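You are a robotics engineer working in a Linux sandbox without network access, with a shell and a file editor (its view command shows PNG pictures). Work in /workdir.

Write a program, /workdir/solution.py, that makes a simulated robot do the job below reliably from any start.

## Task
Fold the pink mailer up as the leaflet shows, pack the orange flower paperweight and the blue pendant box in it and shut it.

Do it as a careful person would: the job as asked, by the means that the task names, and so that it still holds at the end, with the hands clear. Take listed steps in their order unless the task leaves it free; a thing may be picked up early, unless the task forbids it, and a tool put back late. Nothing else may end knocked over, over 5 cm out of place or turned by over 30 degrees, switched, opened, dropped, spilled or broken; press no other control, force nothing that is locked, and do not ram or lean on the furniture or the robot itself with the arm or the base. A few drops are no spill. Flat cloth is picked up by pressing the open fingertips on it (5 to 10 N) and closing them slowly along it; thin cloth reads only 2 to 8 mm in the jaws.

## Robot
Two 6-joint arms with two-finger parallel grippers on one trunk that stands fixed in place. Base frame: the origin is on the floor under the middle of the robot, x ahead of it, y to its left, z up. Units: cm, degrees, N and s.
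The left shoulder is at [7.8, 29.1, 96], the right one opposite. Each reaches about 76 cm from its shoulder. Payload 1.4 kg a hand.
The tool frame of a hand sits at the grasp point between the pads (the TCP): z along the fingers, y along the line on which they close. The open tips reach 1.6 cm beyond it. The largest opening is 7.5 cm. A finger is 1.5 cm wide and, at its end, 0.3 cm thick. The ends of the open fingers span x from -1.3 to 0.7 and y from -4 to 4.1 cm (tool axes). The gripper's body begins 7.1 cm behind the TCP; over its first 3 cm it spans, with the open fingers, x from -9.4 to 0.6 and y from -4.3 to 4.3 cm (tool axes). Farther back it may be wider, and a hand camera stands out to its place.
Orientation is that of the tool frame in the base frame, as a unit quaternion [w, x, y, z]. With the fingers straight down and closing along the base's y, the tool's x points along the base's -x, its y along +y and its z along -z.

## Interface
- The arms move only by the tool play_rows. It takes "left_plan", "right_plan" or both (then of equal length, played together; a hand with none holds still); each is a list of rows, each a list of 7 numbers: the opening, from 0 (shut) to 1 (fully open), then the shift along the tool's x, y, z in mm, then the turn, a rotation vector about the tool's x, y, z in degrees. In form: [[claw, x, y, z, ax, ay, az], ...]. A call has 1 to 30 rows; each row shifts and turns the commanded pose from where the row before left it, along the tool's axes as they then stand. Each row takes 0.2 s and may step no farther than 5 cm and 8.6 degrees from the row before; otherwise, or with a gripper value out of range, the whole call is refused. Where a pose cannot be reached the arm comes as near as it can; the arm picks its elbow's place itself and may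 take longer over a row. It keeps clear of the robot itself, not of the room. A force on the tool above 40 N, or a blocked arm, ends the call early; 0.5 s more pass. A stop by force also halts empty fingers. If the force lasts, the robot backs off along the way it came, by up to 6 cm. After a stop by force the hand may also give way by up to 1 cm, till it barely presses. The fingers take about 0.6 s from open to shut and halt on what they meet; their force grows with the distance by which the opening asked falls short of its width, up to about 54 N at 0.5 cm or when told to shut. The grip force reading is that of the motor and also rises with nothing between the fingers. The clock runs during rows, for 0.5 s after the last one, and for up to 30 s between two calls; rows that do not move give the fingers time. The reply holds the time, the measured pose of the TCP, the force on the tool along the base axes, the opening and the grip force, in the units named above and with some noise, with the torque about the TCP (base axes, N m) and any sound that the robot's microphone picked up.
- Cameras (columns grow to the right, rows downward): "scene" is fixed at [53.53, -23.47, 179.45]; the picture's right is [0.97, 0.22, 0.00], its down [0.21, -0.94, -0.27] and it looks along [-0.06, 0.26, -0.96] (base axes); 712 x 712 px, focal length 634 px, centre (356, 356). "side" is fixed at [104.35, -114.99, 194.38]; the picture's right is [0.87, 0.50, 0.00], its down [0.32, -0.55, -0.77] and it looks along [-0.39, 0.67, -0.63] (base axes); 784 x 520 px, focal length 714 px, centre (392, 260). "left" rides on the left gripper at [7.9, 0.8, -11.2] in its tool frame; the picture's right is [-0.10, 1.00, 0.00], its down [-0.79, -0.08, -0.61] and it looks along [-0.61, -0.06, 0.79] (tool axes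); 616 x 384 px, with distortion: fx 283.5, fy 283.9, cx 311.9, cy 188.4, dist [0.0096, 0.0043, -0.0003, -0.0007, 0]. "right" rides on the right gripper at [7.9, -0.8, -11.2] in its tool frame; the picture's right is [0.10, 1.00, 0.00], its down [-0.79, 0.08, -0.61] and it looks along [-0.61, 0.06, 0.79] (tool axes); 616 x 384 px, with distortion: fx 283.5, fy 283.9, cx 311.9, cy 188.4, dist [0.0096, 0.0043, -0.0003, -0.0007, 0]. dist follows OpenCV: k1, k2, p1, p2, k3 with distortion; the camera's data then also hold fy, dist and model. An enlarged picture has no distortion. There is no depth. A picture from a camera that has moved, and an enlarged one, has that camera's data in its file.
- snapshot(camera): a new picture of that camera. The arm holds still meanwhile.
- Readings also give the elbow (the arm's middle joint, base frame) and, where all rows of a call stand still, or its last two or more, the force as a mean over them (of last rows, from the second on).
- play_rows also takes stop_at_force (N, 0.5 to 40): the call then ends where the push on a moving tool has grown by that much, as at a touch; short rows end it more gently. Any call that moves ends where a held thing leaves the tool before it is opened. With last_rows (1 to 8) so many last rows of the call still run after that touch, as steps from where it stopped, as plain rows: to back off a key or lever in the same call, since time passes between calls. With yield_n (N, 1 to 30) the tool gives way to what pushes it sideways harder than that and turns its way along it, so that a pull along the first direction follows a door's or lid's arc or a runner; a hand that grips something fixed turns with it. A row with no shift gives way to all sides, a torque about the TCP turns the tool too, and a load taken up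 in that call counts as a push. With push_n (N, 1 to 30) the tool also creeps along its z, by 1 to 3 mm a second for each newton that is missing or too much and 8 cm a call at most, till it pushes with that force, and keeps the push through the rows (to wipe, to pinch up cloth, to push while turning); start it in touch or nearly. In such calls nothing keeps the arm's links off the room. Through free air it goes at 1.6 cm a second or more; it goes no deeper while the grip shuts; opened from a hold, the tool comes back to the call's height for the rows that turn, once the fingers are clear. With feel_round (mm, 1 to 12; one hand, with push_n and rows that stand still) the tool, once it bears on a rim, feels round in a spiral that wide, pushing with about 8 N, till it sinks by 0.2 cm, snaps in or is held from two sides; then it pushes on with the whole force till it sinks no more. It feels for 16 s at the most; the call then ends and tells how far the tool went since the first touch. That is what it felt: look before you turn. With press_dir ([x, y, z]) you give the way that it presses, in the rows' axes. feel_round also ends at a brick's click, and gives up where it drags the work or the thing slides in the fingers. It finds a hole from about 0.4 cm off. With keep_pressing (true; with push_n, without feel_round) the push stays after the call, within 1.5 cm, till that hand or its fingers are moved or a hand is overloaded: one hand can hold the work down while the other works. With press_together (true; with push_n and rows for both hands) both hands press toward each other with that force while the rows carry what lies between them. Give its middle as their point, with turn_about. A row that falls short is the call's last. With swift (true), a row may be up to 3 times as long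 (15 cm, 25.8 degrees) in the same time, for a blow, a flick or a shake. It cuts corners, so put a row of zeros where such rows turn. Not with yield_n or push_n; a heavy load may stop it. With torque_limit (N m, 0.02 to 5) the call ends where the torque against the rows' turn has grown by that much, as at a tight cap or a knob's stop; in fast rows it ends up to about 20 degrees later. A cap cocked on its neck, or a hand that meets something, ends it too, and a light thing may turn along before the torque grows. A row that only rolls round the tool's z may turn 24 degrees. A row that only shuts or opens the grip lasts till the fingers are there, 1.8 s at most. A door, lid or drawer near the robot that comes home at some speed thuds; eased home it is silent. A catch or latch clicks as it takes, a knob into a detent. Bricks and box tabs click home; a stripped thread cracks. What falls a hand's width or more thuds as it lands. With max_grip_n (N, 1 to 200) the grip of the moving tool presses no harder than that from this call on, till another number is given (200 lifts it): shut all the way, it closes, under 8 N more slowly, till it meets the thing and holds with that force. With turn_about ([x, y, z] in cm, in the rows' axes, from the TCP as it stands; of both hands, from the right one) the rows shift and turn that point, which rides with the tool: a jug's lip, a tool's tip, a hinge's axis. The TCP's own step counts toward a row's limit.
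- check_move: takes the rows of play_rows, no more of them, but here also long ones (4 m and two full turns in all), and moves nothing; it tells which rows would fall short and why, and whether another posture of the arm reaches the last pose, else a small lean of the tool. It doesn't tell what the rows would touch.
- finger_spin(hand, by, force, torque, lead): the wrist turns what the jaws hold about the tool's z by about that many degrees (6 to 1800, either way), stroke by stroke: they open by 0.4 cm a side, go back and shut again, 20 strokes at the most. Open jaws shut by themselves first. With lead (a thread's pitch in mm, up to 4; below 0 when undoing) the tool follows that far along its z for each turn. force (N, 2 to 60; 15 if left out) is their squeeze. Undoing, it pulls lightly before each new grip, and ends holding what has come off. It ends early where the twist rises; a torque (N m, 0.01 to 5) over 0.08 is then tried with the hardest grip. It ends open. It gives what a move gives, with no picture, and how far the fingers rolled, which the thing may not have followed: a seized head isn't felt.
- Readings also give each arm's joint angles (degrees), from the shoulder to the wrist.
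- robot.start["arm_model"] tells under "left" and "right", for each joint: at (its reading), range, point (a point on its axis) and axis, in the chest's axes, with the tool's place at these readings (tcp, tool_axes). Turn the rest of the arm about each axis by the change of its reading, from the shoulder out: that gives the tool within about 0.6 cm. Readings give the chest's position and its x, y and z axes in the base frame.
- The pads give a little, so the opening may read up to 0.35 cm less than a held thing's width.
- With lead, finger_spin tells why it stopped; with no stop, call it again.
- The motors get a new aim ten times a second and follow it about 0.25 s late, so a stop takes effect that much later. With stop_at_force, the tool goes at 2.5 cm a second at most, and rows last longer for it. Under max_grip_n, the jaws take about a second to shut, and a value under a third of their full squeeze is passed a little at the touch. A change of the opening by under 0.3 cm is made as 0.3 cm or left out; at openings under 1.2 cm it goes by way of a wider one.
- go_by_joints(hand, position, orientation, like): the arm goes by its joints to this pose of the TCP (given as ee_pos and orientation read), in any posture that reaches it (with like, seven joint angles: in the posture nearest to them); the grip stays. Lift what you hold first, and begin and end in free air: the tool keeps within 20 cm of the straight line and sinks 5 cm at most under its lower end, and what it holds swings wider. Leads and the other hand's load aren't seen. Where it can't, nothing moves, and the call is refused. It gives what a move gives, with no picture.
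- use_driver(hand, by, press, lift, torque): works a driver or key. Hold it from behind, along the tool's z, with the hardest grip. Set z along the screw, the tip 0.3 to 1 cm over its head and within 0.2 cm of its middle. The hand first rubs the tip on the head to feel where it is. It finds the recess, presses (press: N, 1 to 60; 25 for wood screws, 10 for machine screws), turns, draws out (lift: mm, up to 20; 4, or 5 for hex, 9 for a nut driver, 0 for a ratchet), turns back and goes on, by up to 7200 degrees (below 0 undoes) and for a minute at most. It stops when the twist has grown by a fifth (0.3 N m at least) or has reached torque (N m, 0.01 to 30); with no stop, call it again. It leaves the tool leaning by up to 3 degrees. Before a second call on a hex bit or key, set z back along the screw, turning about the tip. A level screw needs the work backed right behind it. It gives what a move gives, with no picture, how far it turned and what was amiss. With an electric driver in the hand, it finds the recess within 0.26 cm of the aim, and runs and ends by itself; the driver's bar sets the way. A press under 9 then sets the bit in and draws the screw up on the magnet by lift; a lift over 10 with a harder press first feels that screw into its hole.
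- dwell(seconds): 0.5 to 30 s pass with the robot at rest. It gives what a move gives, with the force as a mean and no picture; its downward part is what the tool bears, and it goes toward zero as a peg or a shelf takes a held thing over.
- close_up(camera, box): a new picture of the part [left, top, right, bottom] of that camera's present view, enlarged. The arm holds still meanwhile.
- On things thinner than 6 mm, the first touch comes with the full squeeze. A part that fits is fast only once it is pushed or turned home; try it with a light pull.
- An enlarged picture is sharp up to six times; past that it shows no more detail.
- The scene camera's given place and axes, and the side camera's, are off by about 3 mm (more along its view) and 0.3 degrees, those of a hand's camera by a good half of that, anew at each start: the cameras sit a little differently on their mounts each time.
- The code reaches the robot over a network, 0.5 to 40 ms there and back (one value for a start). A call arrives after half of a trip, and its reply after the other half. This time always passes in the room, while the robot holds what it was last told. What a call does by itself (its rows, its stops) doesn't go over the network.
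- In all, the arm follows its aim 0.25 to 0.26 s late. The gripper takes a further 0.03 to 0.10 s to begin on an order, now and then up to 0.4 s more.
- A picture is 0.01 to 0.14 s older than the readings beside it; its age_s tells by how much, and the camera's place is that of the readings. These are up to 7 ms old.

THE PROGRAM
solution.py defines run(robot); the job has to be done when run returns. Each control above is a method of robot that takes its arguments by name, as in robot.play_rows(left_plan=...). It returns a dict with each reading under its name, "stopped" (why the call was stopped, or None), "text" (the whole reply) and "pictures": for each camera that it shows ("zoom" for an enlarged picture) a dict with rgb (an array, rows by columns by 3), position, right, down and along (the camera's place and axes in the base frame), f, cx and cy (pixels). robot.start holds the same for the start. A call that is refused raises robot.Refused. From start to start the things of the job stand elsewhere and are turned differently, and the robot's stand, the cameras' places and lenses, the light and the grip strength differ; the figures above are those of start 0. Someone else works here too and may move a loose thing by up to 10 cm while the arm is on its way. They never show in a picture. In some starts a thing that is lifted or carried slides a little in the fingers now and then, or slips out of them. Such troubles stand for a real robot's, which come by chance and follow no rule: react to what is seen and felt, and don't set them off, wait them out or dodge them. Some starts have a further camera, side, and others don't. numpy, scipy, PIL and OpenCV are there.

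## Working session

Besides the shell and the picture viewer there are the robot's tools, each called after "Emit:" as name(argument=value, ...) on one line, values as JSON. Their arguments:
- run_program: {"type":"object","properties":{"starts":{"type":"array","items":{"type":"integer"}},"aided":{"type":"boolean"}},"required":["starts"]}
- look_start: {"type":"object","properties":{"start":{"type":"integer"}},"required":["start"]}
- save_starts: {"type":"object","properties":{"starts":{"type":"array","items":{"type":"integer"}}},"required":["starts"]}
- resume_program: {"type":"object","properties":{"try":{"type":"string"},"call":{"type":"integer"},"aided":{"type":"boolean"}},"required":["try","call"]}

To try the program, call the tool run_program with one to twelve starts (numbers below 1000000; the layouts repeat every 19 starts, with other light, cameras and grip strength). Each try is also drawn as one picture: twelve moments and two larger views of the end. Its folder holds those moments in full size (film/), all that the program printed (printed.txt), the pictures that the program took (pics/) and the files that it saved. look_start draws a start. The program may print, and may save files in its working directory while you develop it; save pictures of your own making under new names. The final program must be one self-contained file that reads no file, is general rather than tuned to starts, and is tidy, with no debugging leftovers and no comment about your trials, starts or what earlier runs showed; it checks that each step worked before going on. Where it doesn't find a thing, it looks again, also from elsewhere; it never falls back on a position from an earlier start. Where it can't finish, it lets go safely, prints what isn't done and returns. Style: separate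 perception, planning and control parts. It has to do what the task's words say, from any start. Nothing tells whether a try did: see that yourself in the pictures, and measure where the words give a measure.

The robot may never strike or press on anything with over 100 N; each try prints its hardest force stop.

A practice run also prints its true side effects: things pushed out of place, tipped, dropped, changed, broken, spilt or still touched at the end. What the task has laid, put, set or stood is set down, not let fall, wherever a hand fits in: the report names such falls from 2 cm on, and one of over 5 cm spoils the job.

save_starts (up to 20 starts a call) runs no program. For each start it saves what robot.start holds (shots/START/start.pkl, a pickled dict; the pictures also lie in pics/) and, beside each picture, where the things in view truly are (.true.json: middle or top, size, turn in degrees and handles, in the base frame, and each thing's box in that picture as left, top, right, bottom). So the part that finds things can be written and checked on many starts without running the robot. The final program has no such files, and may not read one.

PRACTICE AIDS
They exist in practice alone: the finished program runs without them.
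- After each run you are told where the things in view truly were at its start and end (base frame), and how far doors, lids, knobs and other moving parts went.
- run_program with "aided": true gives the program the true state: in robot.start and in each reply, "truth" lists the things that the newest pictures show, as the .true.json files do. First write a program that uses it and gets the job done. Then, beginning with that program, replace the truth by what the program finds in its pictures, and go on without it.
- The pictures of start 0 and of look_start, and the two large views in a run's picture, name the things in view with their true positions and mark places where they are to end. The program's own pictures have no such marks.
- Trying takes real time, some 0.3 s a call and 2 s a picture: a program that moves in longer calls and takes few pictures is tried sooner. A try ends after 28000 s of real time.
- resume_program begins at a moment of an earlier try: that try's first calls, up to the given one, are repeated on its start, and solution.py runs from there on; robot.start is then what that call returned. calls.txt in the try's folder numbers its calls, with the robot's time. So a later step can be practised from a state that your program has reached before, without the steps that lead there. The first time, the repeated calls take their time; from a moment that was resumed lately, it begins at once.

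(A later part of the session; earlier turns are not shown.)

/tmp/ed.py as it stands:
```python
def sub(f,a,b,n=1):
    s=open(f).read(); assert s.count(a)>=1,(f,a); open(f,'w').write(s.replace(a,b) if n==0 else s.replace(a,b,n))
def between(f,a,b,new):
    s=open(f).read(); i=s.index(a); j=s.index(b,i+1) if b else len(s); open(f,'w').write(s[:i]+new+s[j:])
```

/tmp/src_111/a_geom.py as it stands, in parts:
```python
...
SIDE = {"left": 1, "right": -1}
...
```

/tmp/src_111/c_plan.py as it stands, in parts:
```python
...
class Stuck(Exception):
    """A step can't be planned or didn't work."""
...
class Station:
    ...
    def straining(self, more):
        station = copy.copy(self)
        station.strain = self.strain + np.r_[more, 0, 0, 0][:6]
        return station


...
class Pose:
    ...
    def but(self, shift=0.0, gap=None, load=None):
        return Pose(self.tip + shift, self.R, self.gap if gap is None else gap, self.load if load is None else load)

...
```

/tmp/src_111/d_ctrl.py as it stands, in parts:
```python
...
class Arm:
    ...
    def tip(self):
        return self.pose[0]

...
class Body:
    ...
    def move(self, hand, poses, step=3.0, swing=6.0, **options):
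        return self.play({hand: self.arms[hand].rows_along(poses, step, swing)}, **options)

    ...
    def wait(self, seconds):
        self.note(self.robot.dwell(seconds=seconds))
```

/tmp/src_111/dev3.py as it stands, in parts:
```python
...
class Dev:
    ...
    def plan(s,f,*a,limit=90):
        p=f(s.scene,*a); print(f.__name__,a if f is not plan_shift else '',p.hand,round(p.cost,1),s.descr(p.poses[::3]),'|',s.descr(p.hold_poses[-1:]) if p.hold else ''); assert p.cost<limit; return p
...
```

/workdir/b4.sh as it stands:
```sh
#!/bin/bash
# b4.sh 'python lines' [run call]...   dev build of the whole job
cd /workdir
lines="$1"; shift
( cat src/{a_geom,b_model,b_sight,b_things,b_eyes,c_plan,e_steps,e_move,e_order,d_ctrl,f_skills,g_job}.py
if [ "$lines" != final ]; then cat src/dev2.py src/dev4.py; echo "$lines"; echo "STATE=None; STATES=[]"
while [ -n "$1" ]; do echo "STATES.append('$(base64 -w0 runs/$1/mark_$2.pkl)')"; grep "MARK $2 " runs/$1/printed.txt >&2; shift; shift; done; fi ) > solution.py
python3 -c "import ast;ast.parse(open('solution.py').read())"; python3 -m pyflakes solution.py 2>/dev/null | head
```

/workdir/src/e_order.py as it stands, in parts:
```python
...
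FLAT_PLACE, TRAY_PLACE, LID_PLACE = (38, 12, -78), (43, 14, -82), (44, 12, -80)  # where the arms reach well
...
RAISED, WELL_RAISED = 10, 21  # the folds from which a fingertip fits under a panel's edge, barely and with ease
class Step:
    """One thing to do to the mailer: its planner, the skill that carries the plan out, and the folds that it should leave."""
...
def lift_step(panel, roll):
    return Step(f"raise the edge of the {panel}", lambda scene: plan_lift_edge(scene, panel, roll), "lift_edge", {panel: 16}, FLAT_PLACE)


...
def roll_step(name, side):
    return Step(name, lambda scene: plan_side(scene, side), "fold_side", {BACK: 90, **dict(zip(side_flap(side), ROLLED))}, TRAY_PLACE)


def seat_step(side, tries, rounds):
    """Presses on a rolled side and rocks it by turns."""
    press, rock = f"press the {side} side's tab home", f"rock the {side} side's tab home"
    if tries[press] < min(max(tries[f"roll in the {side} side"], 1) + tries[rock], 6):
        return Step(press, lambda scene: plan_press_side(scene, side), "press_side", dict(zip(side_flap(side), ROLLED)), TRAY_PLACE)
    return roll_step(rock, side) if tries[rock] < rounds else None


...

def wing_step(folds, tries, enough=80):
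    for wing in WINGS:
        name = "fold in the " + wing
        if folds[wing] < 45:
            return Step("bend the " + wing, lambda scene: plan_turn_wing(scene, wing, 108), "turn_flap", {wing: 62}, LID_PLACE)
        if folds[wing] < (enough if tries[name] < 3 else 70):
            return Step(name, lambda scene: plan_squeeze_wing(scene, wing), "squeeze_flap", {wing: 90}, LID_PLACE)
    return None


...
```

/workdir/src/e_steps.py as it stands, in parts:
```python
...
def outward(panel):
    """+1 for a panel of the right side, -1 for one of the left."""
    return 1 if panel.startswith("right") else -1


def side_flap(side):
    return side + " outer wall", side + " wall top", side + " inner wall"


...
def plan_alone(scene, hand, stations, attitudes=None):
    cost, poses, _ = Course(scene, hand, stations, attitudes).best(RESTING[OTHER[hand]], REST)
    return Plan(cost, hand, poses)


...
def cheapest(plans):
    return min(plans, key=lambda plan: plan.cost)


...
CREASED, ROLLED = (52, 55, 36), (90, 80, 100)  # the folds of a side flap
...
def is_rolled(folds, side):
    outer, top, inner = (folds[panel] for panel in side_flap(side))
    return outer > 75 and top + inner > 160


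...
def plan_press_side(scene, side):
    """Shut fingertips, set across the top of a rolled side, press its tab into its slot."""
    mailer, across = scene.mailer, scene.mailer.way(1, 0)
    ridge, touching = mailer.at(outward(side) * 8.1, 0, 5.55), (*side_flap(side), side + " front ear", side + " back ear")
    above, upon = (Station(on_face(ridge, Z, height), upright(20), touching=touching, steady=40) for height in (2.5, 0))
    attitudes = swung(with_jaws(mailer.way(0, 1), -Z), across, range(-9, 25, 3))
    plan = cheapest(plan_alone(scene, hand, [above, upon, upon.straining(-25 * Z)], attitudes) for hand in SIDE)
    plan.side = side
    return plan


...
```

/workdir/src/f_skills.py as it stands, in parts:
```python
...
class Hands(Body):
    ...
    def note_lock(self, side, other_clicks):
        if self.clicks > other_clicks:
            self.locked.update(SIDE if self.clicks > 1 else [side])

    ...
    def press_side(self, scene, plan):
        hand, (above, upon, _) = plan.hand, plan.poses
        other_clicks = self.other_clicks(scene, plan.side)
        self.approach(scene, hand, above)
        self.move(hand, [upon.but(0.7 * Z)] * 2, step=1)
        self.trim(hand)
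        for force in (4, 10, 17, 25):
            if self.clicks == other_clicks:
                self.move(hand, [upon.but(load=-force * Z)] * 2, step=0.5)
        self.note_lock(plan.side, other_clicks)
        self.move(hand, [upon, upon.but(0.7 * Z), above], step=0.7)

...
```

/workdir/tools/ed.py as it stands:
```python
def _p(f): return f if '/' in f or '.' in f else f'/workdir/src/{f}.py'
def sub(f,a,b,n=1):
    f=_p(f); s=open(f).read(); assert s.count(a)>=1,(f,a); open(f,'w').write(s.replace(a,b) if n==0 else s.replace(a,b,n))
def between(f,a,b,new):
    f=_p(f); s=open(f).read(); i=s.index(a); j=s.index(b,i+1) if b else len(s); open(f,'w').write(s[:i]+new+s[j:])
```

```bash
cd /workdir; python3 tools/log.py 113_start167 632 650 l | cut -c1-220; python3 tools/log.py 113_start167 738 752 l | cut -c1-220; for r in 110_start147 110_start149 110_start153 110_start154 110_start157 110_start164 110_start166; do grep "^TRUE" runs/$r/printed.txt | tail -n 1 | cut -d'|' -f1; done
```

```text
632 approach>travel
634 press_side |L 8.2,-0.3,6.0 lag -0.1,0.3,0.2 ld 0,0,0 f 1,0,-3 g 0.00/44 || 0.2,0.3,-0 t0 FW=91 BW=82 RFE=90 RBE=90 ROW=90 RWT=75 RIW=104 LFE=89 LBE=90 LIW=20
636 press_side>trim |L 8.2,-0.3,6.0 lag -0.1,0.3,0.3 ld 0,0,0 f 0,0,1 g 0.00/44 || 0.2,0.3,-0 t0 
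638 press_side>trim |L 8.0,-0.1,6.0 lag 0.1,0.1,0.3 ld 0,0,0 f 2,2,2 g 0.00/44 || 0.2,0.3,-0 t0 
640 press_side |L 8.2,-0.1,5.7 lag -0.1,0.1,-0.1 ld 0,0,-4 f 1,1,-7 g 0.00/44 || 0.2,0.3,-0 t0 
642 press_side |L 8.2,-0.2,5.6 lag -0.1,0.2,0.0 ld 0,0,-10 f 0,0,-13 g 0.00/44 || 0.2,0.3,-0 t0 RWT=78 RIW=101
644 press_side |L 8.2,-0.2,5.4 lag -0.1,0.2,0.2 ld 0,0,-17 f -5,-1,-21 g 0.00/44 || 0.2,0.3,-0 t0 RWT=83 RIW=96 heard: click
646 press_side |L 7.9,0.1,7.6 lag 0.2,-0.1,0.4 ld 0,0,0 f 1,1,3 g 0.00/44 || 0.2,0.3,-0 t0 BW=87 RWT=85 RIW=95
648 rest>travel
739 roll_in>work |L -8.3,0.2,2.9 lag -0.3,-0.2,-0.2 ld 2,-0,3 f -2,-5,4 g 1.23/9 || 0.0,0.5,-0 t2 FW=91 BW=87 RFE=90 RBE=90 ROW=90 RWT=84 RIW=96 LFE=89 LBE=90 LOW=89 LWT=72 LIW=103
741 roll_in>work |L -8.5,0.2,2.7 lag 0.3,-0.3,-0.3 ld 2,-0,-2 f 9,4,-5 g 1.32/15 || 0.1,0.6,-0 t2 LWT=74 LIW=106
743 roll_in>work |L -8.4,0.1,2.9 lag -0.2,-0.1,-0.0 ld 2,-0,3 f -4,-6,6 g 0.96/17 || 0.0,0.4,1 t2 
745 roll_in>work |L -8.3,0.3,2.7 lag 0.1,-0.3,-0.3 ld 2,-0,-2 f 7,5,-4 g 1.32/15 || 0.3,0.6,-0 t1 LWT=80 LIW=101 heard: click
747 roll_in>work |L -8.4,0.1,2.3 lag -0.2,-0.1,0.1 ld 0,0,0 f -4,-5,5 g 0.96/10 || 0.2,0.5,1 t0 
749 roll_in>let_go |L -8.5,-0.1,2.4 lag -0.1,0.0,0.0 ld 0,0,0 f -3,-4,3 g 3.42/0 || 0.2,0.5,1 t0 
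751 roll_in>let_go |L -8.7,-2.0,6.3 lag -0.0,-0.3,-0.1 ld 0,0,0 f -2,-4,1 g 3.42/0 || 0.2,0.5,1 t0 
TRUE [ 40.4  18.1 -83. ] FW=89 BW=91 L=91 TF=88 RFE=89 RBE=89 ROW=90 RWT=80 RIW=99 RLW=92 LFE=89 LBE=89 LOW=90 LWT=91 LIW=88 LLW=90 
TRUE [ 42.1  13.  -81. ] FW=89 BW=91 L=91 TF=89 RFE=89 RBE=89 ROW=90 RWT=81 RIW=98 RLW=92 LFE=89 LBE=90 LOW=90 LWT=80 LIW=99 LLW=91 
TRUE [ 44.1   4.8 -79. ] FW=89 BW=91 L=91 TF=89 RFE=89 RBE=90 ROW=90 RWT=80 RIW=99 RLW=91 LFE=89 LBE=89 LOW=90 LWT=86 LIW=93 LLW=93 
TRUE [  52.9    2.5 -117. ] FW=89 BW=91 L=92 TF=88 RFE=89 RBE=90 ROW=90 RWT=80 RIW=100 RLW=90 LFE=89 LBE=90 LOW=90 LWT=81 LIW=98 LLW=92 
TRUE [ 38.4  11.7 -81. ] FW=89 BW=91 L=91 TF=88 RFE=89 RBE=89 ROW=90 RWT=82 RIW=98 RLW=91 LFE=89 LBE=90 LOW=90 LWT=81 LIW=98 LLW=89 
TRUE [ 42.6  11.1 -80. ] FW=89 BW=91 L=91 TF=89 RFE=89 RBE=89 ROW=90 RWT=82 RIW=98 RLW=92 LFE=90 LBE=90 LOW=90 LWT=80 LIW=99 LLW=92 
TRUE [ 41.8  18.2 -81. ] FW=89 BW=91 L=91 TF=88 RFE=89 RBE=89 ROW=90 RWT=80 RIW=99 RLW=91 LFE=89 LBE=89 LOW=90 LWT=87 LIW=92 LLW=91 
```

```bash
cd /workdir && ./py <<'EOF'
from ed import *
between('e_order','def seat_step(','def wing_step(','''def seat_step(side, tries, is_locked, rounds):
    """Presses on a side after each roll, and rocks it for some rounds while its tab hasn't clicked home."""
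    press, rock = f"press the {side} side down", f"rock the {side} side's tab home"
    if tries[press] < min(tries[f"roll in the {side} side"] + tries[rock], 1 if is_locked else 6):
        folds = {} if is_locked else dict(zip(side_flap(side), ROLLED))
        return Step(press, lambda scene: plan_press_side(scene, side), "press_side", folds, TRAY_PLACE)
    return roll_step(rock, side) if tries[rock] < rounds and not is_locked else None


def side_step(folds, tries, locked):
    for side, rounds in (("right", 0), ("left", 0), ("right", 3), ("left", 3)):
        if sum(folds[panel] for panel in side_flap(side)) < RAISED:
            return lift_step(side + " inner wall", 40)
        if not is_rolled(folds, side):
            return roll_step(f"roll in the {side} side", side)
        if step := seat_step(side, tries, side in locked, rounds):
            return step
    return None


''')
sub('f_skills','''        for force in (4, 10, 17, 25):
            if self.clicks == other_clicks:
                self.move(hand, [upon.but(load=-force * Z)] * 2, step=0.5)
        self.note_lock(plan.side, other_clicks)
''','''        for force in (4, 10, 16, 22):
            self.move(hand, [upon.but(load=-force * Z)] * 2, step=0.5)
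            self.note_lock(plan.side, other_clicks)
            if self.arms[hand].tip[2] < upon.tip[2] - 1:
                raise Stuck("the fingertips slid off the wall's top")
        self.wait(2)
''')
EOF
./b4.sh 'UNTIL=0' && NOCLICK=1 NOPACK=1 timeout 200 python3 tools/dry.py 9 2>&1 | tail -n 6; grep -i "side\|Trace\|error" /tmp/dry_9.txt | cut -c1-150;  NOPACK=1 timeout 360 python3 tools/dry.py 2 14 5 12 2>&1 | tail -n 6; grep -i "side\|Trace\|error\|END\|STUCK\|CANNOT" /tmp/dry_{2,14,5,12}.txt | cut -c1-150
```

```text
  roll in the right side right 24  cpu 0
  press the right side down left 1  cpu 0
Trying to press the right side down: the fingertips slid off the wall's top
  roll in the left side left 26  cpu 0
  press the left side down left 1  cpu 0
Trying to press the left side down: the fingertips slid off the wall's top
  rock the right side's tab home right 11  cpu 0
  press the right side down left 1  cpu 0
Trying to press the right side down: the fingertips slid off the wall's top
  rock the right side's tab home right 11  cpu 0
  press the right side down left 1  cpu 8
Trying to press the right side down: the fingertips slid off the wall's top
  rock the right side's tab home right 8  cpu 8
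  press the right side down left 1  cpu 0
Trying to press the right side down: the fingertips slid off the wall's top
  rock the left side's tab home left 7  cpu 0
  press the left side down left 1  cpu 0
Trying to press the left side down: the fingertips slid off the wall's top
  rock the left side's tab home left 7  cpu 0
  press the left side down left 2  cpu 8
Trying to press the left side down: the fingertips slid off the wall's top
  rock the left side's tab home left 7  cpu 8
  press the left side down left 1  cpu 0
Trying to press the left side down: the fingertips slid off the wall's top
/tmp/dry_2.txt:  roll in the right side right 31  cpu 8
/tmp/dry_2.txt:  press the right side down left 1  cpu 0
/tmp/dry_2.txt:Trying to press the right side down: the fingertips slid off the wall's top
/tmp/dry_2.txt:  roll in the left side left 23  cpu 0
/tmp/dry_2.txt:  press the left side down left 1  cpu 0
/tmp/dry_2.txt:Trying to press the left side down: the fingertips slid off the wall's top
/tmp/dry_2.txt:  bend the left lid wing left 12  cpu 0
/tmp/dry_2.txt:  bend the right lid wing right 21  cpu 0
/tmp/dry_2.txt:  bend the tuck flap left 12  cpu 1
/tmp/dry_2.txt:END 2 cpu 54
/tmp/dry_14.txt:  roll in the right side right 27  cpu 19
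/tmp/dry_14.txt:  press the right side down left 1  cpu 0
/tmp/dry_14.txt:Trying to press the right side down: the fingertips slid off the wall's top
/tmp/dry_14.txt:  roll in the left side left 24  cpu 8
/tmp/dry_14.txt:  press the left side down left 1  cpu 0
/tmp/dry_14.txt:Trying to press the left side down: the fingertips slid off the wall's top
/tmp/dry_14.txt:  bend the left lid wing left 11  cpu 0
/tmp/dry_14.txt:  bend the right lid wing right 24  cpu 6
/tmp/dry_14.txt:  bend the tuck flap left 16  cpu 1
/tmp/dry_14.txt:END 14 cpu 144
/tmp/dry_5.txt:  roll in the right side right 24  cpu 8
/tmp/dry_5.txt:  press the right side down left 1  cpu 0
/tmp/dry_5.txt:Trying to press the right side down: the fingertips slid off the wall's top
/tmp/dry_5.txt:  roll in the left side left 22  cpu 0
/tmp/dry_5.txt:  press the left side down left 1  cpu 0
/tmp/dry_5.txt:Trying to press the left side down: the fingertips slid off the wall's top
/tmp/dry_5.txt:  bend the left lid wing left 12  cpu 0
/tmp/dry_5.txt:  bend the right lid wing right 25  cpu 6
/tmp/dry_5.txt:  bend the tuck flap right 13  cpu 1
/tmp/dry_5.txt:END 5 cpu 99
/tmp/dry_12.txt:  roll in the right side right 31  cpu 8
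/tmp/dry_12.txt:  press the right side down left 1  cpu 0
/tmp/dry_12.txt:Trying to press the right side down: the fingertips slid off the wall's top
/tmp/dry_12.txt:  roll in the left side left 26  cpu 0
/tmp/dry_12.txt:  press the left side down left 1  cpu 0
/tmp/dry_12.txt:Trying to press the left side down: the fingertips slid off the wall's top
/tmp/dry_12.txt:  bend the left lid wing left 12  cpu 0
/tmp/dry_12.txt:  bend the right lid wing right 21  cpu 0
/tmp/dry_12.txt:  bend the tuck flap left 14  cpu 1
/tmp/dry_12.txt:END 12 cpu 81
```

```bash
cd /workdir && grep -n "TABLE_FRICTION.*=" src/e_move.py src/b_model.py src/e_steps.py | head -2; ./py <<'EOF'
from ed import *
sub('e_steps','''    plan = cheapest(plan_alone(scene, hand, [above, upon, upon.straining(-25 * Z)], attitudes) for hand in SIDE)
    plan.side = side
''','''    push = -22 * (Z + 0.1 * outward(side) * across)  # a little inward, so that the tray doesn't tip
    plan = cheapest(plan_alone(scene, hand, [above, upon, upon.straining(push)], attitudes) for hand in SIDE)
    plan.side, plan.push = side, push
''')
sub('f_skills','''        for force in (4, 10, 16, 22):
            self.move(hand, [upon.but(load=-force * Z)] * 2, step=0.5)
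            self.note_lock(plan.side, other_clicks)
            if self.arms[hand].tip[2] < upon.tip[2] - 1:
''','''        for share in (0.2, 0.45, 0.75, 1):
            self.move(hand, [upon.but(load=share * plan.push)] * 2, step=0.5)
            self.note_lock(plan.side, other_clicks)
            if np.linalg.norm(self.arms[hand].tip - upon.tip) > 1.2:
''')
sub('e_steps','press its tab into its slot."""','press it square and its tab deep into the slot."""')
EOF
./b4.sh 'UNTIL=0' && timeout 200 python3 tools/dry.py 9 2>&1 | tail -n 6; grep -i "side\|Trace\|error\|END" /tmp/dry_9.txt | cut -c1-150; sed -n '/def press_side/,/^$/p' src/f_skills.py
./b4.sh 'FROM=5; UNTIL=5; LOOKS=8; TRACE=("press_side",)
def prepare(job):
    r=job.hands.robot; r.n=623; job.hands.wait(0.5); job.eyes.view("scene"); t=true_mailer(r)
    for h in SIDE: job.hands.send_afresh(h)
    job.scene.mailer=t.put(t.place+[-0.38,0,0]).folded({**dict(zip(side_flap("right"),ROLLED)),"right front ear":90,"right back ear":90}); job.look()
    job.attempt(seat_step("right",Counter({"roll in the right side":1}),False,0))
' 112_start167 58
```

```text
src/e_steps.py:189:TABLE_FRICTION = 0.3
  roll in the right side right 24  cpu 0
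  press the right side down left 1  cpu 0
Trying to press the right side down: the fingertips slid off the wall's top
  roll in the left side left 26  cpu 0
  press the left side down left 1  cpu 0
Trying to press the left side down: the fingertips slid off the wall's top
  blue pendant box right 26  cpu 4
  blue pendant box left 11  cpu 0
  bend the left lid wing left 14  cpu 0
  bend the right lid wing right 25  cpu 6
  bend the tuck flap right 13  cpu 1
END 9 cpu 43
    def press_side(self, scene, plan):
        hand, (above, upon, _) = plan.hand, plan.poses
        other_clicks = self.other_clicks(scene, plan.side)
        self.approach(scene, hand, above)
        self.move(hand, [upon.but(0.7 * Z)] * 2, step=1)
        self.trim(hand)
        for share in (0.2, 0.45, 0.75, 1):
            self.move(hand, [upon.but(load=share * plan.push)] * 2, step=0.5)
            self.note_lock(plan.side, other_clicks)
            if np.linalg.norm(self.arms[hand].tip - upon.tip) > 1.2:
                raise Stuck("the fingertips slid off the wall's top")
        self.wait(2)
        self.move(hand, [upon, upon.but(0.7 * Z), above], step=0.7)
MARK 58  stage 0 t 0 real 72
```

Emit:
resume_program(try="111_start167", call=623, aided=true)

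```text
start 167: the program ran to its end; ended at 1373 s after 137 calls; force stops 0; side effects: none; picture: runs/114_start167/film.png
truly, at the start (base frame, cm): pink mailer middle [30.5, 13.3, 74.1], turned -18.0 degrees; orange flower paperweight middle [49.9, -14.7, 76.2], turned 39.0 degrees; pink mailer inside top [30.6, 13.7, 74.3], turned -18.0 degrees; blue pendant box middle [43.3, -6.6, 76.1], turned 44.0 degrees; pink mailer back wall middle [32.9, 20.7, 74.1], turned to -0.0 degrees (shut 90.0, open 0.0); pink mailer front wall middle [28.1, 5.9, 74.1], turned to 0.0 degrees (shut 90.0, open 0.0); pink mailer left outer wall middle [19.5, 16.8, 74.1], turned to -0.0 degrees (shut 90.0, open 0.0); pink mailer left back ear middle [22.6, 23.9, 74.1], turned to 0.0 degrees (shut 90.0, open 0.0); pink mailer right outer wall middle [41.4, 9.8, 74.1], turned to -0.0 degrees (shut 90.0, open 0.0); pink mailer left front ear middle [17.9, 9.3, 74.1], turned to -0.0 degrees (shut 90.0, open 0.0); pink mailer left wall top middle [16.7, 17.7, 74.1], turned to -0.0 degrees (shut 90.0, open 0.0); pink mailer right back ear middle [43.1, 17.3, 74.1], turned to 0.0 degrees (shut 90.0, open 0.0); pink mailer lid middle [35.2, 28.0, 74.1], turned to -0.0 degrees (shut 90.0, open 0.0); pink mailer right front ear middle [38.4, 2.7, 74.1], turned to -0.0 degrees (shut 90.0, open 0.0); pink mailer right wall top middle [44.3, 8.9, 74.1], turned to -0.0 degrees (shut 90.0, open 0.0); pink mailer left inner wall middle [13.9, 18.6, 74.1], turned to -0.0 degrees (shut 90.0, open 0.0)
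truly, at the end (base frame, cm): pink mailer middle [43.2, 14.0, 74.1], turned -81.0 degrees; orange flower paperweight middle [49.9, -14.7, 76.2], turned 39.0 degrees; pink mailer inside top [43.6, 14.0, 74.3], turned -81.0 degrees; blue pendant box middle [43.3, -6.6, 76.1], turned 44.0 degrees; pink mailer left lid wing middle [46.9, 24.2, 84.5], turned to 1.2 degrees (shut 90.0, open 0.0); pink mailer tuck flap middle [48.5, 14.7, 91.7], turned to 1.0 degrees (shut 90.0, open 0.0); pink mailer left wall top middle [41.9, 22.4, 79.4], turned to 90.8 degrees (shut 90.0, open 0.0); pink mailer left front ear middle [39.1, 21.9, 76.6], turned to 89.4 degrees (shut 90.0, open 0.0); pink mailer left outer wall middle [41.9, 22.7, 76.8], turned to 89.5 degrees (shut 90.0, open 0.0); pink mailer left inner wall middle [42.0, 22.0, 76.9], turned to 88.4 degrees (shut 90.0, open 0.0); pink mailer lid middle [48.4, 14.7, 84.4], turned to -0.1 degrees (shut 90.0, open 0.0); pink mailer left back ear middle [44.8, 22.8, 76.7], turned to 89.4 degrees (shut 90.0, open 0.0); mailer leaflet middle [56.2, 37.8, 87.3], turned -60.0 degrees; pink mailer front wall middle [38.1, 13.2, 76.8], turned to 90.6 degrees (shut 90.0, open 0.0); pink mailer back wall middle [48.3, 14.7, 76.8], turned to 89.4 degrees (shut 90.0, open 0.0); pink mailer right lid wing middle [49.9, 5.2, 84.5], turned to -1.4 degrees (shut 90.0, open 0.0)
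truly, parts that move: pink mailer back wall turns from 90 (shut) to 0 (open) degrees: -0 at the start, -0 to 89.4 on the way, 89.4 at the end; pink mailer front wall turns from 90 (shut) to 0 (open) degrees: 0 at the start, 0 to 91.4 on the way, 90.6 at the end; pink mailer left outer wall turns from 90 (shut) to 0 (open) degrees: -0 at the start, -0 to 90.5 on the way, 89.5 at the end; pink mailer left back ear turns from 90 (shut) to 0 (open) degrees: 0 at the start, 0 to 90.2 on the way, 89.4 at the end; pink mailer right outer wall turns from 90 (shut) to 0 (open) degrees: -0 at the start, -0 to 90.5 on the way, 89.5 at the end; pink mailer left front ear turns from 90 (shut) to 0 (open) degrees: -0 at the start, -0 to 90.1 on the way, 89.4 at the end; pink mailer left wall top turns from 90 (shut) to 0 (open) degrees: -0 at the start, -0.1 to 92 on the way, 90.8 at the end; pink mailer right back ear turns from 90 (shut) to 0 (open) degrees: 0 at the start, 0 to 91.1 on the way, 89.4 at the end
LOOK [ 40.81  17.12 -64.05] FW=92 BW=82 TF=2 RFE=88 RBE=90 ROW=90 RWT=80 RIW=100 RLW=-1 LFE=91 LBE=91 LIW=20 LLW=1 agree 0.93 cpu 3.4
TRUE [ 41.2  17.1 -64. ] FW=91 BW=82 TF=1 RLW=-1 LFE=89 LBE=90 LIW=20 LLW=1 | err [-0.39  0.02 -0.05] RFE=88 RBE=90 ROW=90 RWT=80 RIW=100
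MARK 631  stage 5 t 0 real 11
STEP press the right side down call 631
  plan left 0
   in_place [ 0.01 -0.    0.14] 0.92 162
TEXT 644 ['heard: click']
LOOK [ 40.81  17.13 -64.01] FW=92 BW=87 TF=2 RFE=88 RBE=90 ROW=91 RWT=80 RIW=100 RLW=-1 LFE=90 LBE=90 LIW=19 agree 0.93 cpu 8.9
TRUE [ 41.2  17.1 -64. ] FW=91 BW=87 TF=1 RFE=89 RBE=89 ROW=90 RWT=91 RIW=88 RLW=-1 LFE=89 LBE=90 LIW=20 LLW=1 | err [-0.39  0.03 -0.01] RWT=-11 RIW=12
MARK 656  stage 5 t 0 real 44
STAGE roll in the sides
STEP roll in the left side call 656
   find_place [ 43  14 -82] cpu 4.1
  move to [ 43  14 -82]
   plan_move (array([ 43.,  14., -82.]), 'left', np.float64(0.1), [array([ 3.  , -5.05,  3.3 ])]) cpu 3.4
   in_place [ 0.02 -0.01  0.14] 0.90 94
LOOK [ 42.88  13.91 -81.77] FW=92 BW=87 TF=2 RFE=88 RBE=90 ROW=89 RWT=80 RIW=100 RLW=-1 LFE=91 LBE=91 LIW=21 LLW=1 agree 0.92 cpu 3.5
TRUE [ 43.3  13.9 -82. ] FW=91 BW=87 TF=1 RFE=89 RBE=89 ROW=90 RWT=91 RIW=88 RLW=-1 LFE=89 LBE=90 LIW=20 LLW=1 | err [-0.42  0.01  0.23] RWT=-11 RIW=12
MARK 669  stage 5 t 0 real 77
  plan left 27
   in_place [-0.01 -0.01 -0.03] 0.93 190
TEXT 724 ['heard: click']
LOOK [ 42.82  14.   -81.6 ] FW=91 BW=90 L=-1 TF=2 RFE=88 RBE=90 ROW=90 RWT=80 RIW=100 RLW=-1 LFE=96 LBE=91 LOW=90 LWT=80 LIW=100 LLW=1 agree 0.96 cpu 12.7
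TRUE [ 43.2  14.  -81. ] FW=91 BW=89 TF=1 RFE=89 RBE=89 ROW=90 RWT=89 RIW=90 RLW=-1 LFE=90 LBE=89 LOW=90 LWT=80 LIW=99 LLW=1 | err [-0.38  0.   -0.6 ] RWT=-9 RIW=10 LFE=7
MARK 735  stage 5 t 0 real 232
STEP press the left side down call 735
  plan left 1
   in_place [ 0.    0.01 -0.03] 0.94 115
LOOK [ 42.84  13.98 -81.63] FW=91 BW=90 TF=2 RFE=84 RBE=90 ROW=90 RWT=80 RIW=100 RLW=-1 LFE=92 LBE=91 LOW=90 LWT=80 LIW=100 LLW=1 agree 0.96 cpu 3.9
TRUE [ 43.2  14.  -81. ] FW=91 BW=89 TF=1 RFE=89 RBE=89 ROW=90 RWT=89 RIW=90 RLW=-1 LFE=89 LBE=89 LOW=90 LWT=91 LIW=88 LLW=1 | err [-0.36 -0.02 -0.63] RFE=-5 RWT=-9 RIW=10 LWT=-11 LIW=12
MARK 760  stage 5 t 0 real 259
```

```bash
cd /workdir && ./b4.sh final; wc -l solution.py; grep -n -i "truth\|debug\|TODO\|open(\|pickle" solution.py | head; rm -rf /tmp/src_115; cp -r src /tmp/src_115; cp solution.py final_115.py.txt; rm -rf runs/109_*/pics runs/109_*/film runs/110_*/pics
```

```text
2907 solution.py
```

Emit:
run_program(starts=[179,180,181,182,183,184,185,186,187,188,189,190], aided=false)

```text
start 179: the program ran to its end; ended at 1679 s after 842 calls; force stops 0; side effects: none; picture: runs/115_start179/film.png
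truly, at the start (base frame, cm): pink mailer middle [32.8, 13.3, 74.1], turned -72.0 degrees; orange flower paperweight middle [60.9, -16.5, 76.2], turned 2.0 degrees; pink mailer inside top [33.2, 13.5, 74.3], turned -72.0 degrees; blue pendant box middle [60.5, -6.0, 76.1], turned 7.0 degrees; pink mailer front wall middle [25.4, 11.0, 74.1], turned to 0.0 degrees (shut 90.0, open 0.0); pink mailer left outer wall middle [29.4, 24.3, 74.1], turned to -0.0 degrees (shut 90.0, open 0.0); pink mailer left front ear middle [22.3, 21.3, 74.1], turned to -0.0 degrees (shut 90.0, open 0.0); pink mailer back wall middle [40.3, 15.7, 74.1], turned to -0.0 degrees (shut 90.0, open 0.0); pink mailer left wall top middle [28.5, 27.1, 74.1], turned to -0.0 degrees (shut 90.0, open 0.0); pink mailer left back ear middle [36.9, 25.9, 74.1], turned to 0.0 degrees (shut 90.0, open 0.0); pink mailer left inner wall middle [27.6, 29.9, 74.1], turned to -0.0 degrees (shut 90.0, open 0.0); pink mailer right front ear middle [28.8, 0.8, 74.1], turned to -0.0 degrees (shut 90.0, open 0.0); pink mailer right outer wall middle [36.3, 2.4, 74.1], turned to -0.0 degrees (shut 90.0, open 0.0); pink mailer right back ear middle [43.4, 5.4, 74.1], turned to 0.0 degrees (shut 90.0, open 0.0); pink mailer lid middle [47.6, 18.0, 74.1], turned to -0.0 degrees (shut 90.0, open 0.0); pink mailer right wall top middle [37.2, -0.5, 74.1], turned to -0.0 degrees (shut 90.0, open 0.0)
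truly, at the end (base frame, cm): pink mailer middle [42.2, 12.1, 74.1], turned -84.0 degrees; orange flower paperweight middle [43.5, 8.5, 75.4], turned 0.0 degrees; pink mailer inside top [42.6, 12.1, 74.3], turned -84.0 degrees; blue pendant box middle [42.3, 15.5, 75.3], turned -84.0 degrees; pink mailer left wall top middle [41.3, 20.6, 79.4], turned to 92.5 degrees (shut 90.0, open 0.0); pink mailer left front ear middle [38.4, 20.3, 76.7], turned to 89.4 degrees (shut 90.0, open 0.0); pink mailer left outer wall middle [41.3, 20.9, 76.8], turned to 89.5 degrees (shut 90.0, open 0.0); pink mailer left lid wing middle [41.5, 19.7, 77.4], turned to 92.4 degrees (shut 90.0, open 0.0); pink mailer left inner wall middle [41.4, 20.2, 76.9], turned to 86.8 degrees (shut 90.0, open 0.0); pink mailer left back ear middle [44.2, 20.9, 76.6], turned to 89.4 degrees (shut 90.0, open 0.0); pink mailer lid middle [42.2, 12.1, 79.3], turned to 90.8 degrees (shut 90.0, open 0.0); pink mailer front wall middle [37.0, 11.6, 76.8], turned to 89.3 degrees (shut 90.0, open 0.0); pink mailer tuck flap middle [37.3, 11.6, 76.8], turned to 88.7 degrees (shut 90.0, open 0.0); pink mailer back wall middle [47.3, 12.6, 76.8], turned to 91.1 degrees (shut 90.0, open 0.0); pink mailer right wall top middle [43.1, 3.6, 79.4], turned to 91.5 degrees (shut 90.0, open 0.0); pink mailer right lid wing middle [43.0, 4.5, 77.4], turned to 91.6 degrees (shut 90.0, open 0.0)
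truly, parts that move: pink mailer front wall turns from 90 (shut) to 0 (open) degrees: 0 at the start, 0 to 158 on the way, 89.3 at the end; pink mailer left outer wall turns from 90 (shut) to 0 (open) degrees: -0 at the start, -0.2 to 90.5 on the way, 89.5 at the end; pink mailer left front ear turns from 90 (shut) to 0 (open) degrees: -0 at the start, -69.3 to 156.4 on the way, 89.4 at the end; pink mailer back wall turns from 90 (shut) to 0 (open) degrees: -0 at the start, -0 to 91.5 on the way, 91.1 at the end; pink mailer left wall top turns from 90 (shut) to 0 (open) degrees: -0 at the start, -0.1 to 95 on the way, 92.5 at the end; pink mailer left back ear turns from 90 (shut) to 0 (open) degrees: 0 at the start, -4.6 to 153.9 on the way, 89.4 at the end; pink mailer left inner wall turns from 90 (shut) to 0 (open) degrees: -0 at the start, -0 to 109.9 on the way, 86.8 at the end; pink mailer right front ear turns from 90 (shut) to 0 (open) degrees: -0 at the start, -69.3 to 153 on the way, 89.4 at the end
The mailer is folded, packed and shut.

start 180: the program ran to its end; ended at 1668 s after 831 calls; force stops 1, the hardest at 40 N; side effects: none; picture: runs/115_start180/film.png
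truly, at the start (base frame, cm): pink mailer middle [41.8, 21.4, 74.1], turned -86.0 degrees; orange flower paperweight middle [52.8, -17.4, 76.2], turned -56.0 degrees; pink mailer inside top [42.2, 21.4, 74.3], turned -86.0 degrees; blue pendant box middle [61.5, -11.5, 76.1], turned -51.0 degrees; pink mailer front wall middle [34.1, 20.8, 74.1], turned to 0.0 degrees (shut 90.0, open 0.0); pink mailer right front ear middle [35.0, 10.1, 74.1], turned to -0.0 degrees (shut 90.0, open 0.0); pink mailer left front ear middle [33.4, 31.5, 74.1], turned to -0.0 degrees (shut 90.0, open 0.0); pink mailer right outer wall middle [42.7, 9.9, 74.1], turned to -0.0 degrees (shut 90.0, open 0.0); pink mailer left outer wall middle [41.0, 32.8, 74.1], turned to -0.0 degrees (shut 90.0, open 0.0); pink mailer back wall middle [49.6, 21.9, 74.1], turned to -0.0 degrees (shut 90.0, open 0.0); pink mailer right wall top middle [42.9, 6.9, 74.1], turned to -0.0 degrees (shut 90.0, open 0.0); pink mailer left wall top middle [40.8, 35.8, 74.1], turned to -0.0 degrees (shut 90.0, open 0.0); pink mailer right back ear middle [50.3, 11.2, 74.1], turned to 0.0 degrees (shut 90.0, open 0.0); pink mailer right inner wall middle [43.1, 4.0, 74.1], turned to -0.0 degrees (shut 90.0, open 0.0); pink mailer left back ear middle [48.7, 32.6, 74.1], turned to 0.0 degrees (shut 90.0, open 0.0); pink mailer left inner wall middle [40.6, 38.7, 74.1], turned to -0.0 degrees (shut 90.0, open 0.0)
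truly, at the end (base frame, cm): pink mailer middle [42.9, 13.1, 74.1], turned -84.0 degrees; orange flower paperweight middle [44.2, 9.8, 75.4], turned 0.0 degrees; pink mailer inside top [43.3, 13.2, 74.3], turned -84.0 degrees; blue pendant box middle [43.0, 16.3, 75.3], turned -83.0 degrees; pink mailer left wall top middle [42.0, 21.6, 79.5], turned to 89.5 degrees (shut 90.0, open 0.0); pink mailer left front ear middle [39.1, 21.3, 76.7], turned to 89.4 degrees (shut 90.0, open 0.0); pink mailer left outer wall middle [42.0, 21.9, 76.8], turned to 89.5 degrees (shut 90.0, open 0.0); pink mailer left lid wing middle [42.1, 20.8, 77.3], turned to 88.8 degrees (shut 90.0, open 0.0); pink mailer left inner wall middle [42.0, 21.2, 76.9], turned to 89.8 degrees (shut 90.0, open 0.0); pink mailer left back ear middle [44.9, 21.9, 76.6], turned to 89.4 degrees (shut 90.0, open 0.0); pink mailer lid middle [42.9, 13.1, 79.3], turned to 91.1 degrees (shut 90.0, open 0.0); pink mailer front wall middle [37.7, 12.6, 76.8], turned to 89.3 degrees (shut 90.0, open 0.0); pink mailer tuck flap middle [38.0, 12.6, 76.8], turned to 88.4 degrees (shut 90.0, open 0.0); pink mailer back wall middle [48.0, 13.7, 76.8], turned to 91.2 degrees (shut 90.0, open 0.0); pink mailer right wall top middle [43.8, 4.7, 79.4], turned to 91.4 degrees (shut 90.0, open 0.0); pink mailer right lid wing middle [43.8, 5.5, 77.3], turned to 91.4 degrees (shut 90.0, open 0.0)
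truly, parts that move: pink mailer front wall turns from 90 (shut) to 0 (open) degrees: 0 at the start, 0 to 159.1 on the way, 89.3 at the end; pink mailer right front ear turns from 90 (shut) to 0 (open) degrees: -0 at the start, -72.5 to 157 on the way, 89.4 at the end; pink mailer left front ear turns from 90 (shut) to 0 (open) degrees: -0 at the start, -72.5 to 163.6 on the way, 89.4 at the end; pink mailer right outer wall turns from 90 (shut) to 0 (open) degrees: -0 at the start, -0.1 to 90.7 on the way, 89.5 at the end; pink mailer left outer wall turns from 90 (shut) to 0 (open) degrees: -0 at the start, -0.1 to 90.5 on the way, 89.5 at the end; pink mailer back wall turns from 90 (shut) to 0 (open) degrees: -0 at the start, -0.1 to 91.5 on the way, 91.2 at the end; pink mailer right wall top turns from 90 (shut) to 0 (open) degrees: -0 at the start, -0.1 to 94.3 on the way, 91.4 at the end; pink mailer left wall top turns from 90 (shut) to 0 (open) degrees: -0 at the start, -0.1 to 93.6 on the way, 89.5 at the end
Trying to raise the edge of the left inner wall: an arm was stopped by what it met
The mailer is folded, packed and shut.

start 181: the program ran to its end; ended at 2086 s after 1022 calls; force stops 2, the hardest at 40 N; side effects: none; picture: runs/115_start181/film.png
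truly, at the start (base frame, cm): pink mailer middle [26.6, -7.8, 74.1], turned -60.0 degrees; orange flower paperweight middle [35.4, -51.9, 76.2], turned 17.0 degrees; pink mailer inside top [26.9, -7.6, 74.3], turned -60.0 degrees; blue pendant box middle [32.4, -41.9, 76.1], turned 22.0 degrees; purple gift board middle [33.7, -46.2, 74.5], turned 17.0 degrees; pink mailer back wall middle [33.3, -3.8, 74.1], turned to -0.0 degrees (shut 90.0, open 0.0); pink mailer left back ear middle [27.7, 5.3, 74.1], turned to 0.0 degrees (shut 90.0, open 0.0); pink mailer left outer wall middle [20.8, 2.1, 74.1], turned to -0.0 degrees (shut 90.0, open 0.0); pink mailer left wall top middle [19.2, 4.7, 74.1], turned to -0.0 degrees (shut 90.0, open 0.0); pink mailer left lid wing middle [35.1, 8.4, 74.1], turned to 0.0 degrees (shut 90.0, open 0.0); pink mailer lid middle [39.9, 0.0, 74.1], turned to -0.0 degrees (shut 90.0, open 0.0); pink mailer left inner wall middle [17.8, 7.2, 74.1], turned to -0.0 degrees (shut 90.0, open 0.0); pink mailer front wall middle [19.9, -11.7, 74.1], turned to 0.0 degrees (shut 90.0, open 0.0); pink mailer left front ear middle [14.5, -2.4, 74.1], turned to -0.0 degrees (shut 90.0, open 0.0); pink mailer right back ear middle [38.6, -13.1, 74.1], turned to 0.0 degrees (shut 90.0, open 0.0); pink mailer right outer wall middle [32.4, -17.7, 74.1], turned to -0.0 degrees (shut 90.0, open 0.0)
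truly, at the end (base frame, cm): pink mailer middle [45.2, 10.6, 74.1], turned -81.0 degrees; orange flower paperweight middle [45.5, 6.5, 75.4], turned 121.0 degrees; pink mailer inside top [45.6, 10.6, 74.3], turned -81.0 degrees; blue pendant box middle [44.0, 14.0, 75.3], turned 100.0 degrees; pink mailer left wall top middle [43.8, 19.0, 79.4], turned to 90.8 degrees (shut 90.0, open 0.0); pink mailer left front ear middle [40.9, 18.5, 76.7], turned to 89.4 degrees (shut 90.0, open 0.0); purple gift board middle [33.7, -46.2, 74.5], turned 17.0 degrees; pink mailer left outer wall middle [43.8, 19.3, 76.8], turned to 89.5 degrees (shut 90.0, open 0.0); pink mailer left lid wing middle [44.0, 18.2, 77.3], turned to 89.9 degrees (shut 90.0, open 0.0); pink mailer left inner wall middle [43.9, 18.6, 76.9], turned to 88.4 degrees (shut 90.0, open 0.0); pink mailer left back ear middle [46.7, 19.4, 76.6], turned to 89.4 degrees (shut 90.0, open 0.0); pink mailer lid middle [45.2, 10.6, 79.3], turned to 91.0 degrees (shut 90.0, open 0.0); pink mailer front wall middle [40.1, 9.8, 76.8], turned to 89.3 degrees (shut 90.0, open 0.0); pink mailer tuck flap middle [40.4, 9.8, 76.8], turned to 88.5 degrees (shut 90.0, open 0.0); pink mailer back wall middle [50.2, 11.4, 76.8], turned to 91.2 degrees (shut 90.0, open 0.0); pink mailer right wall top middle [46.5, 2.2, 79.4], turned to 92.4 degrees (shut 90.0, open 0.0)
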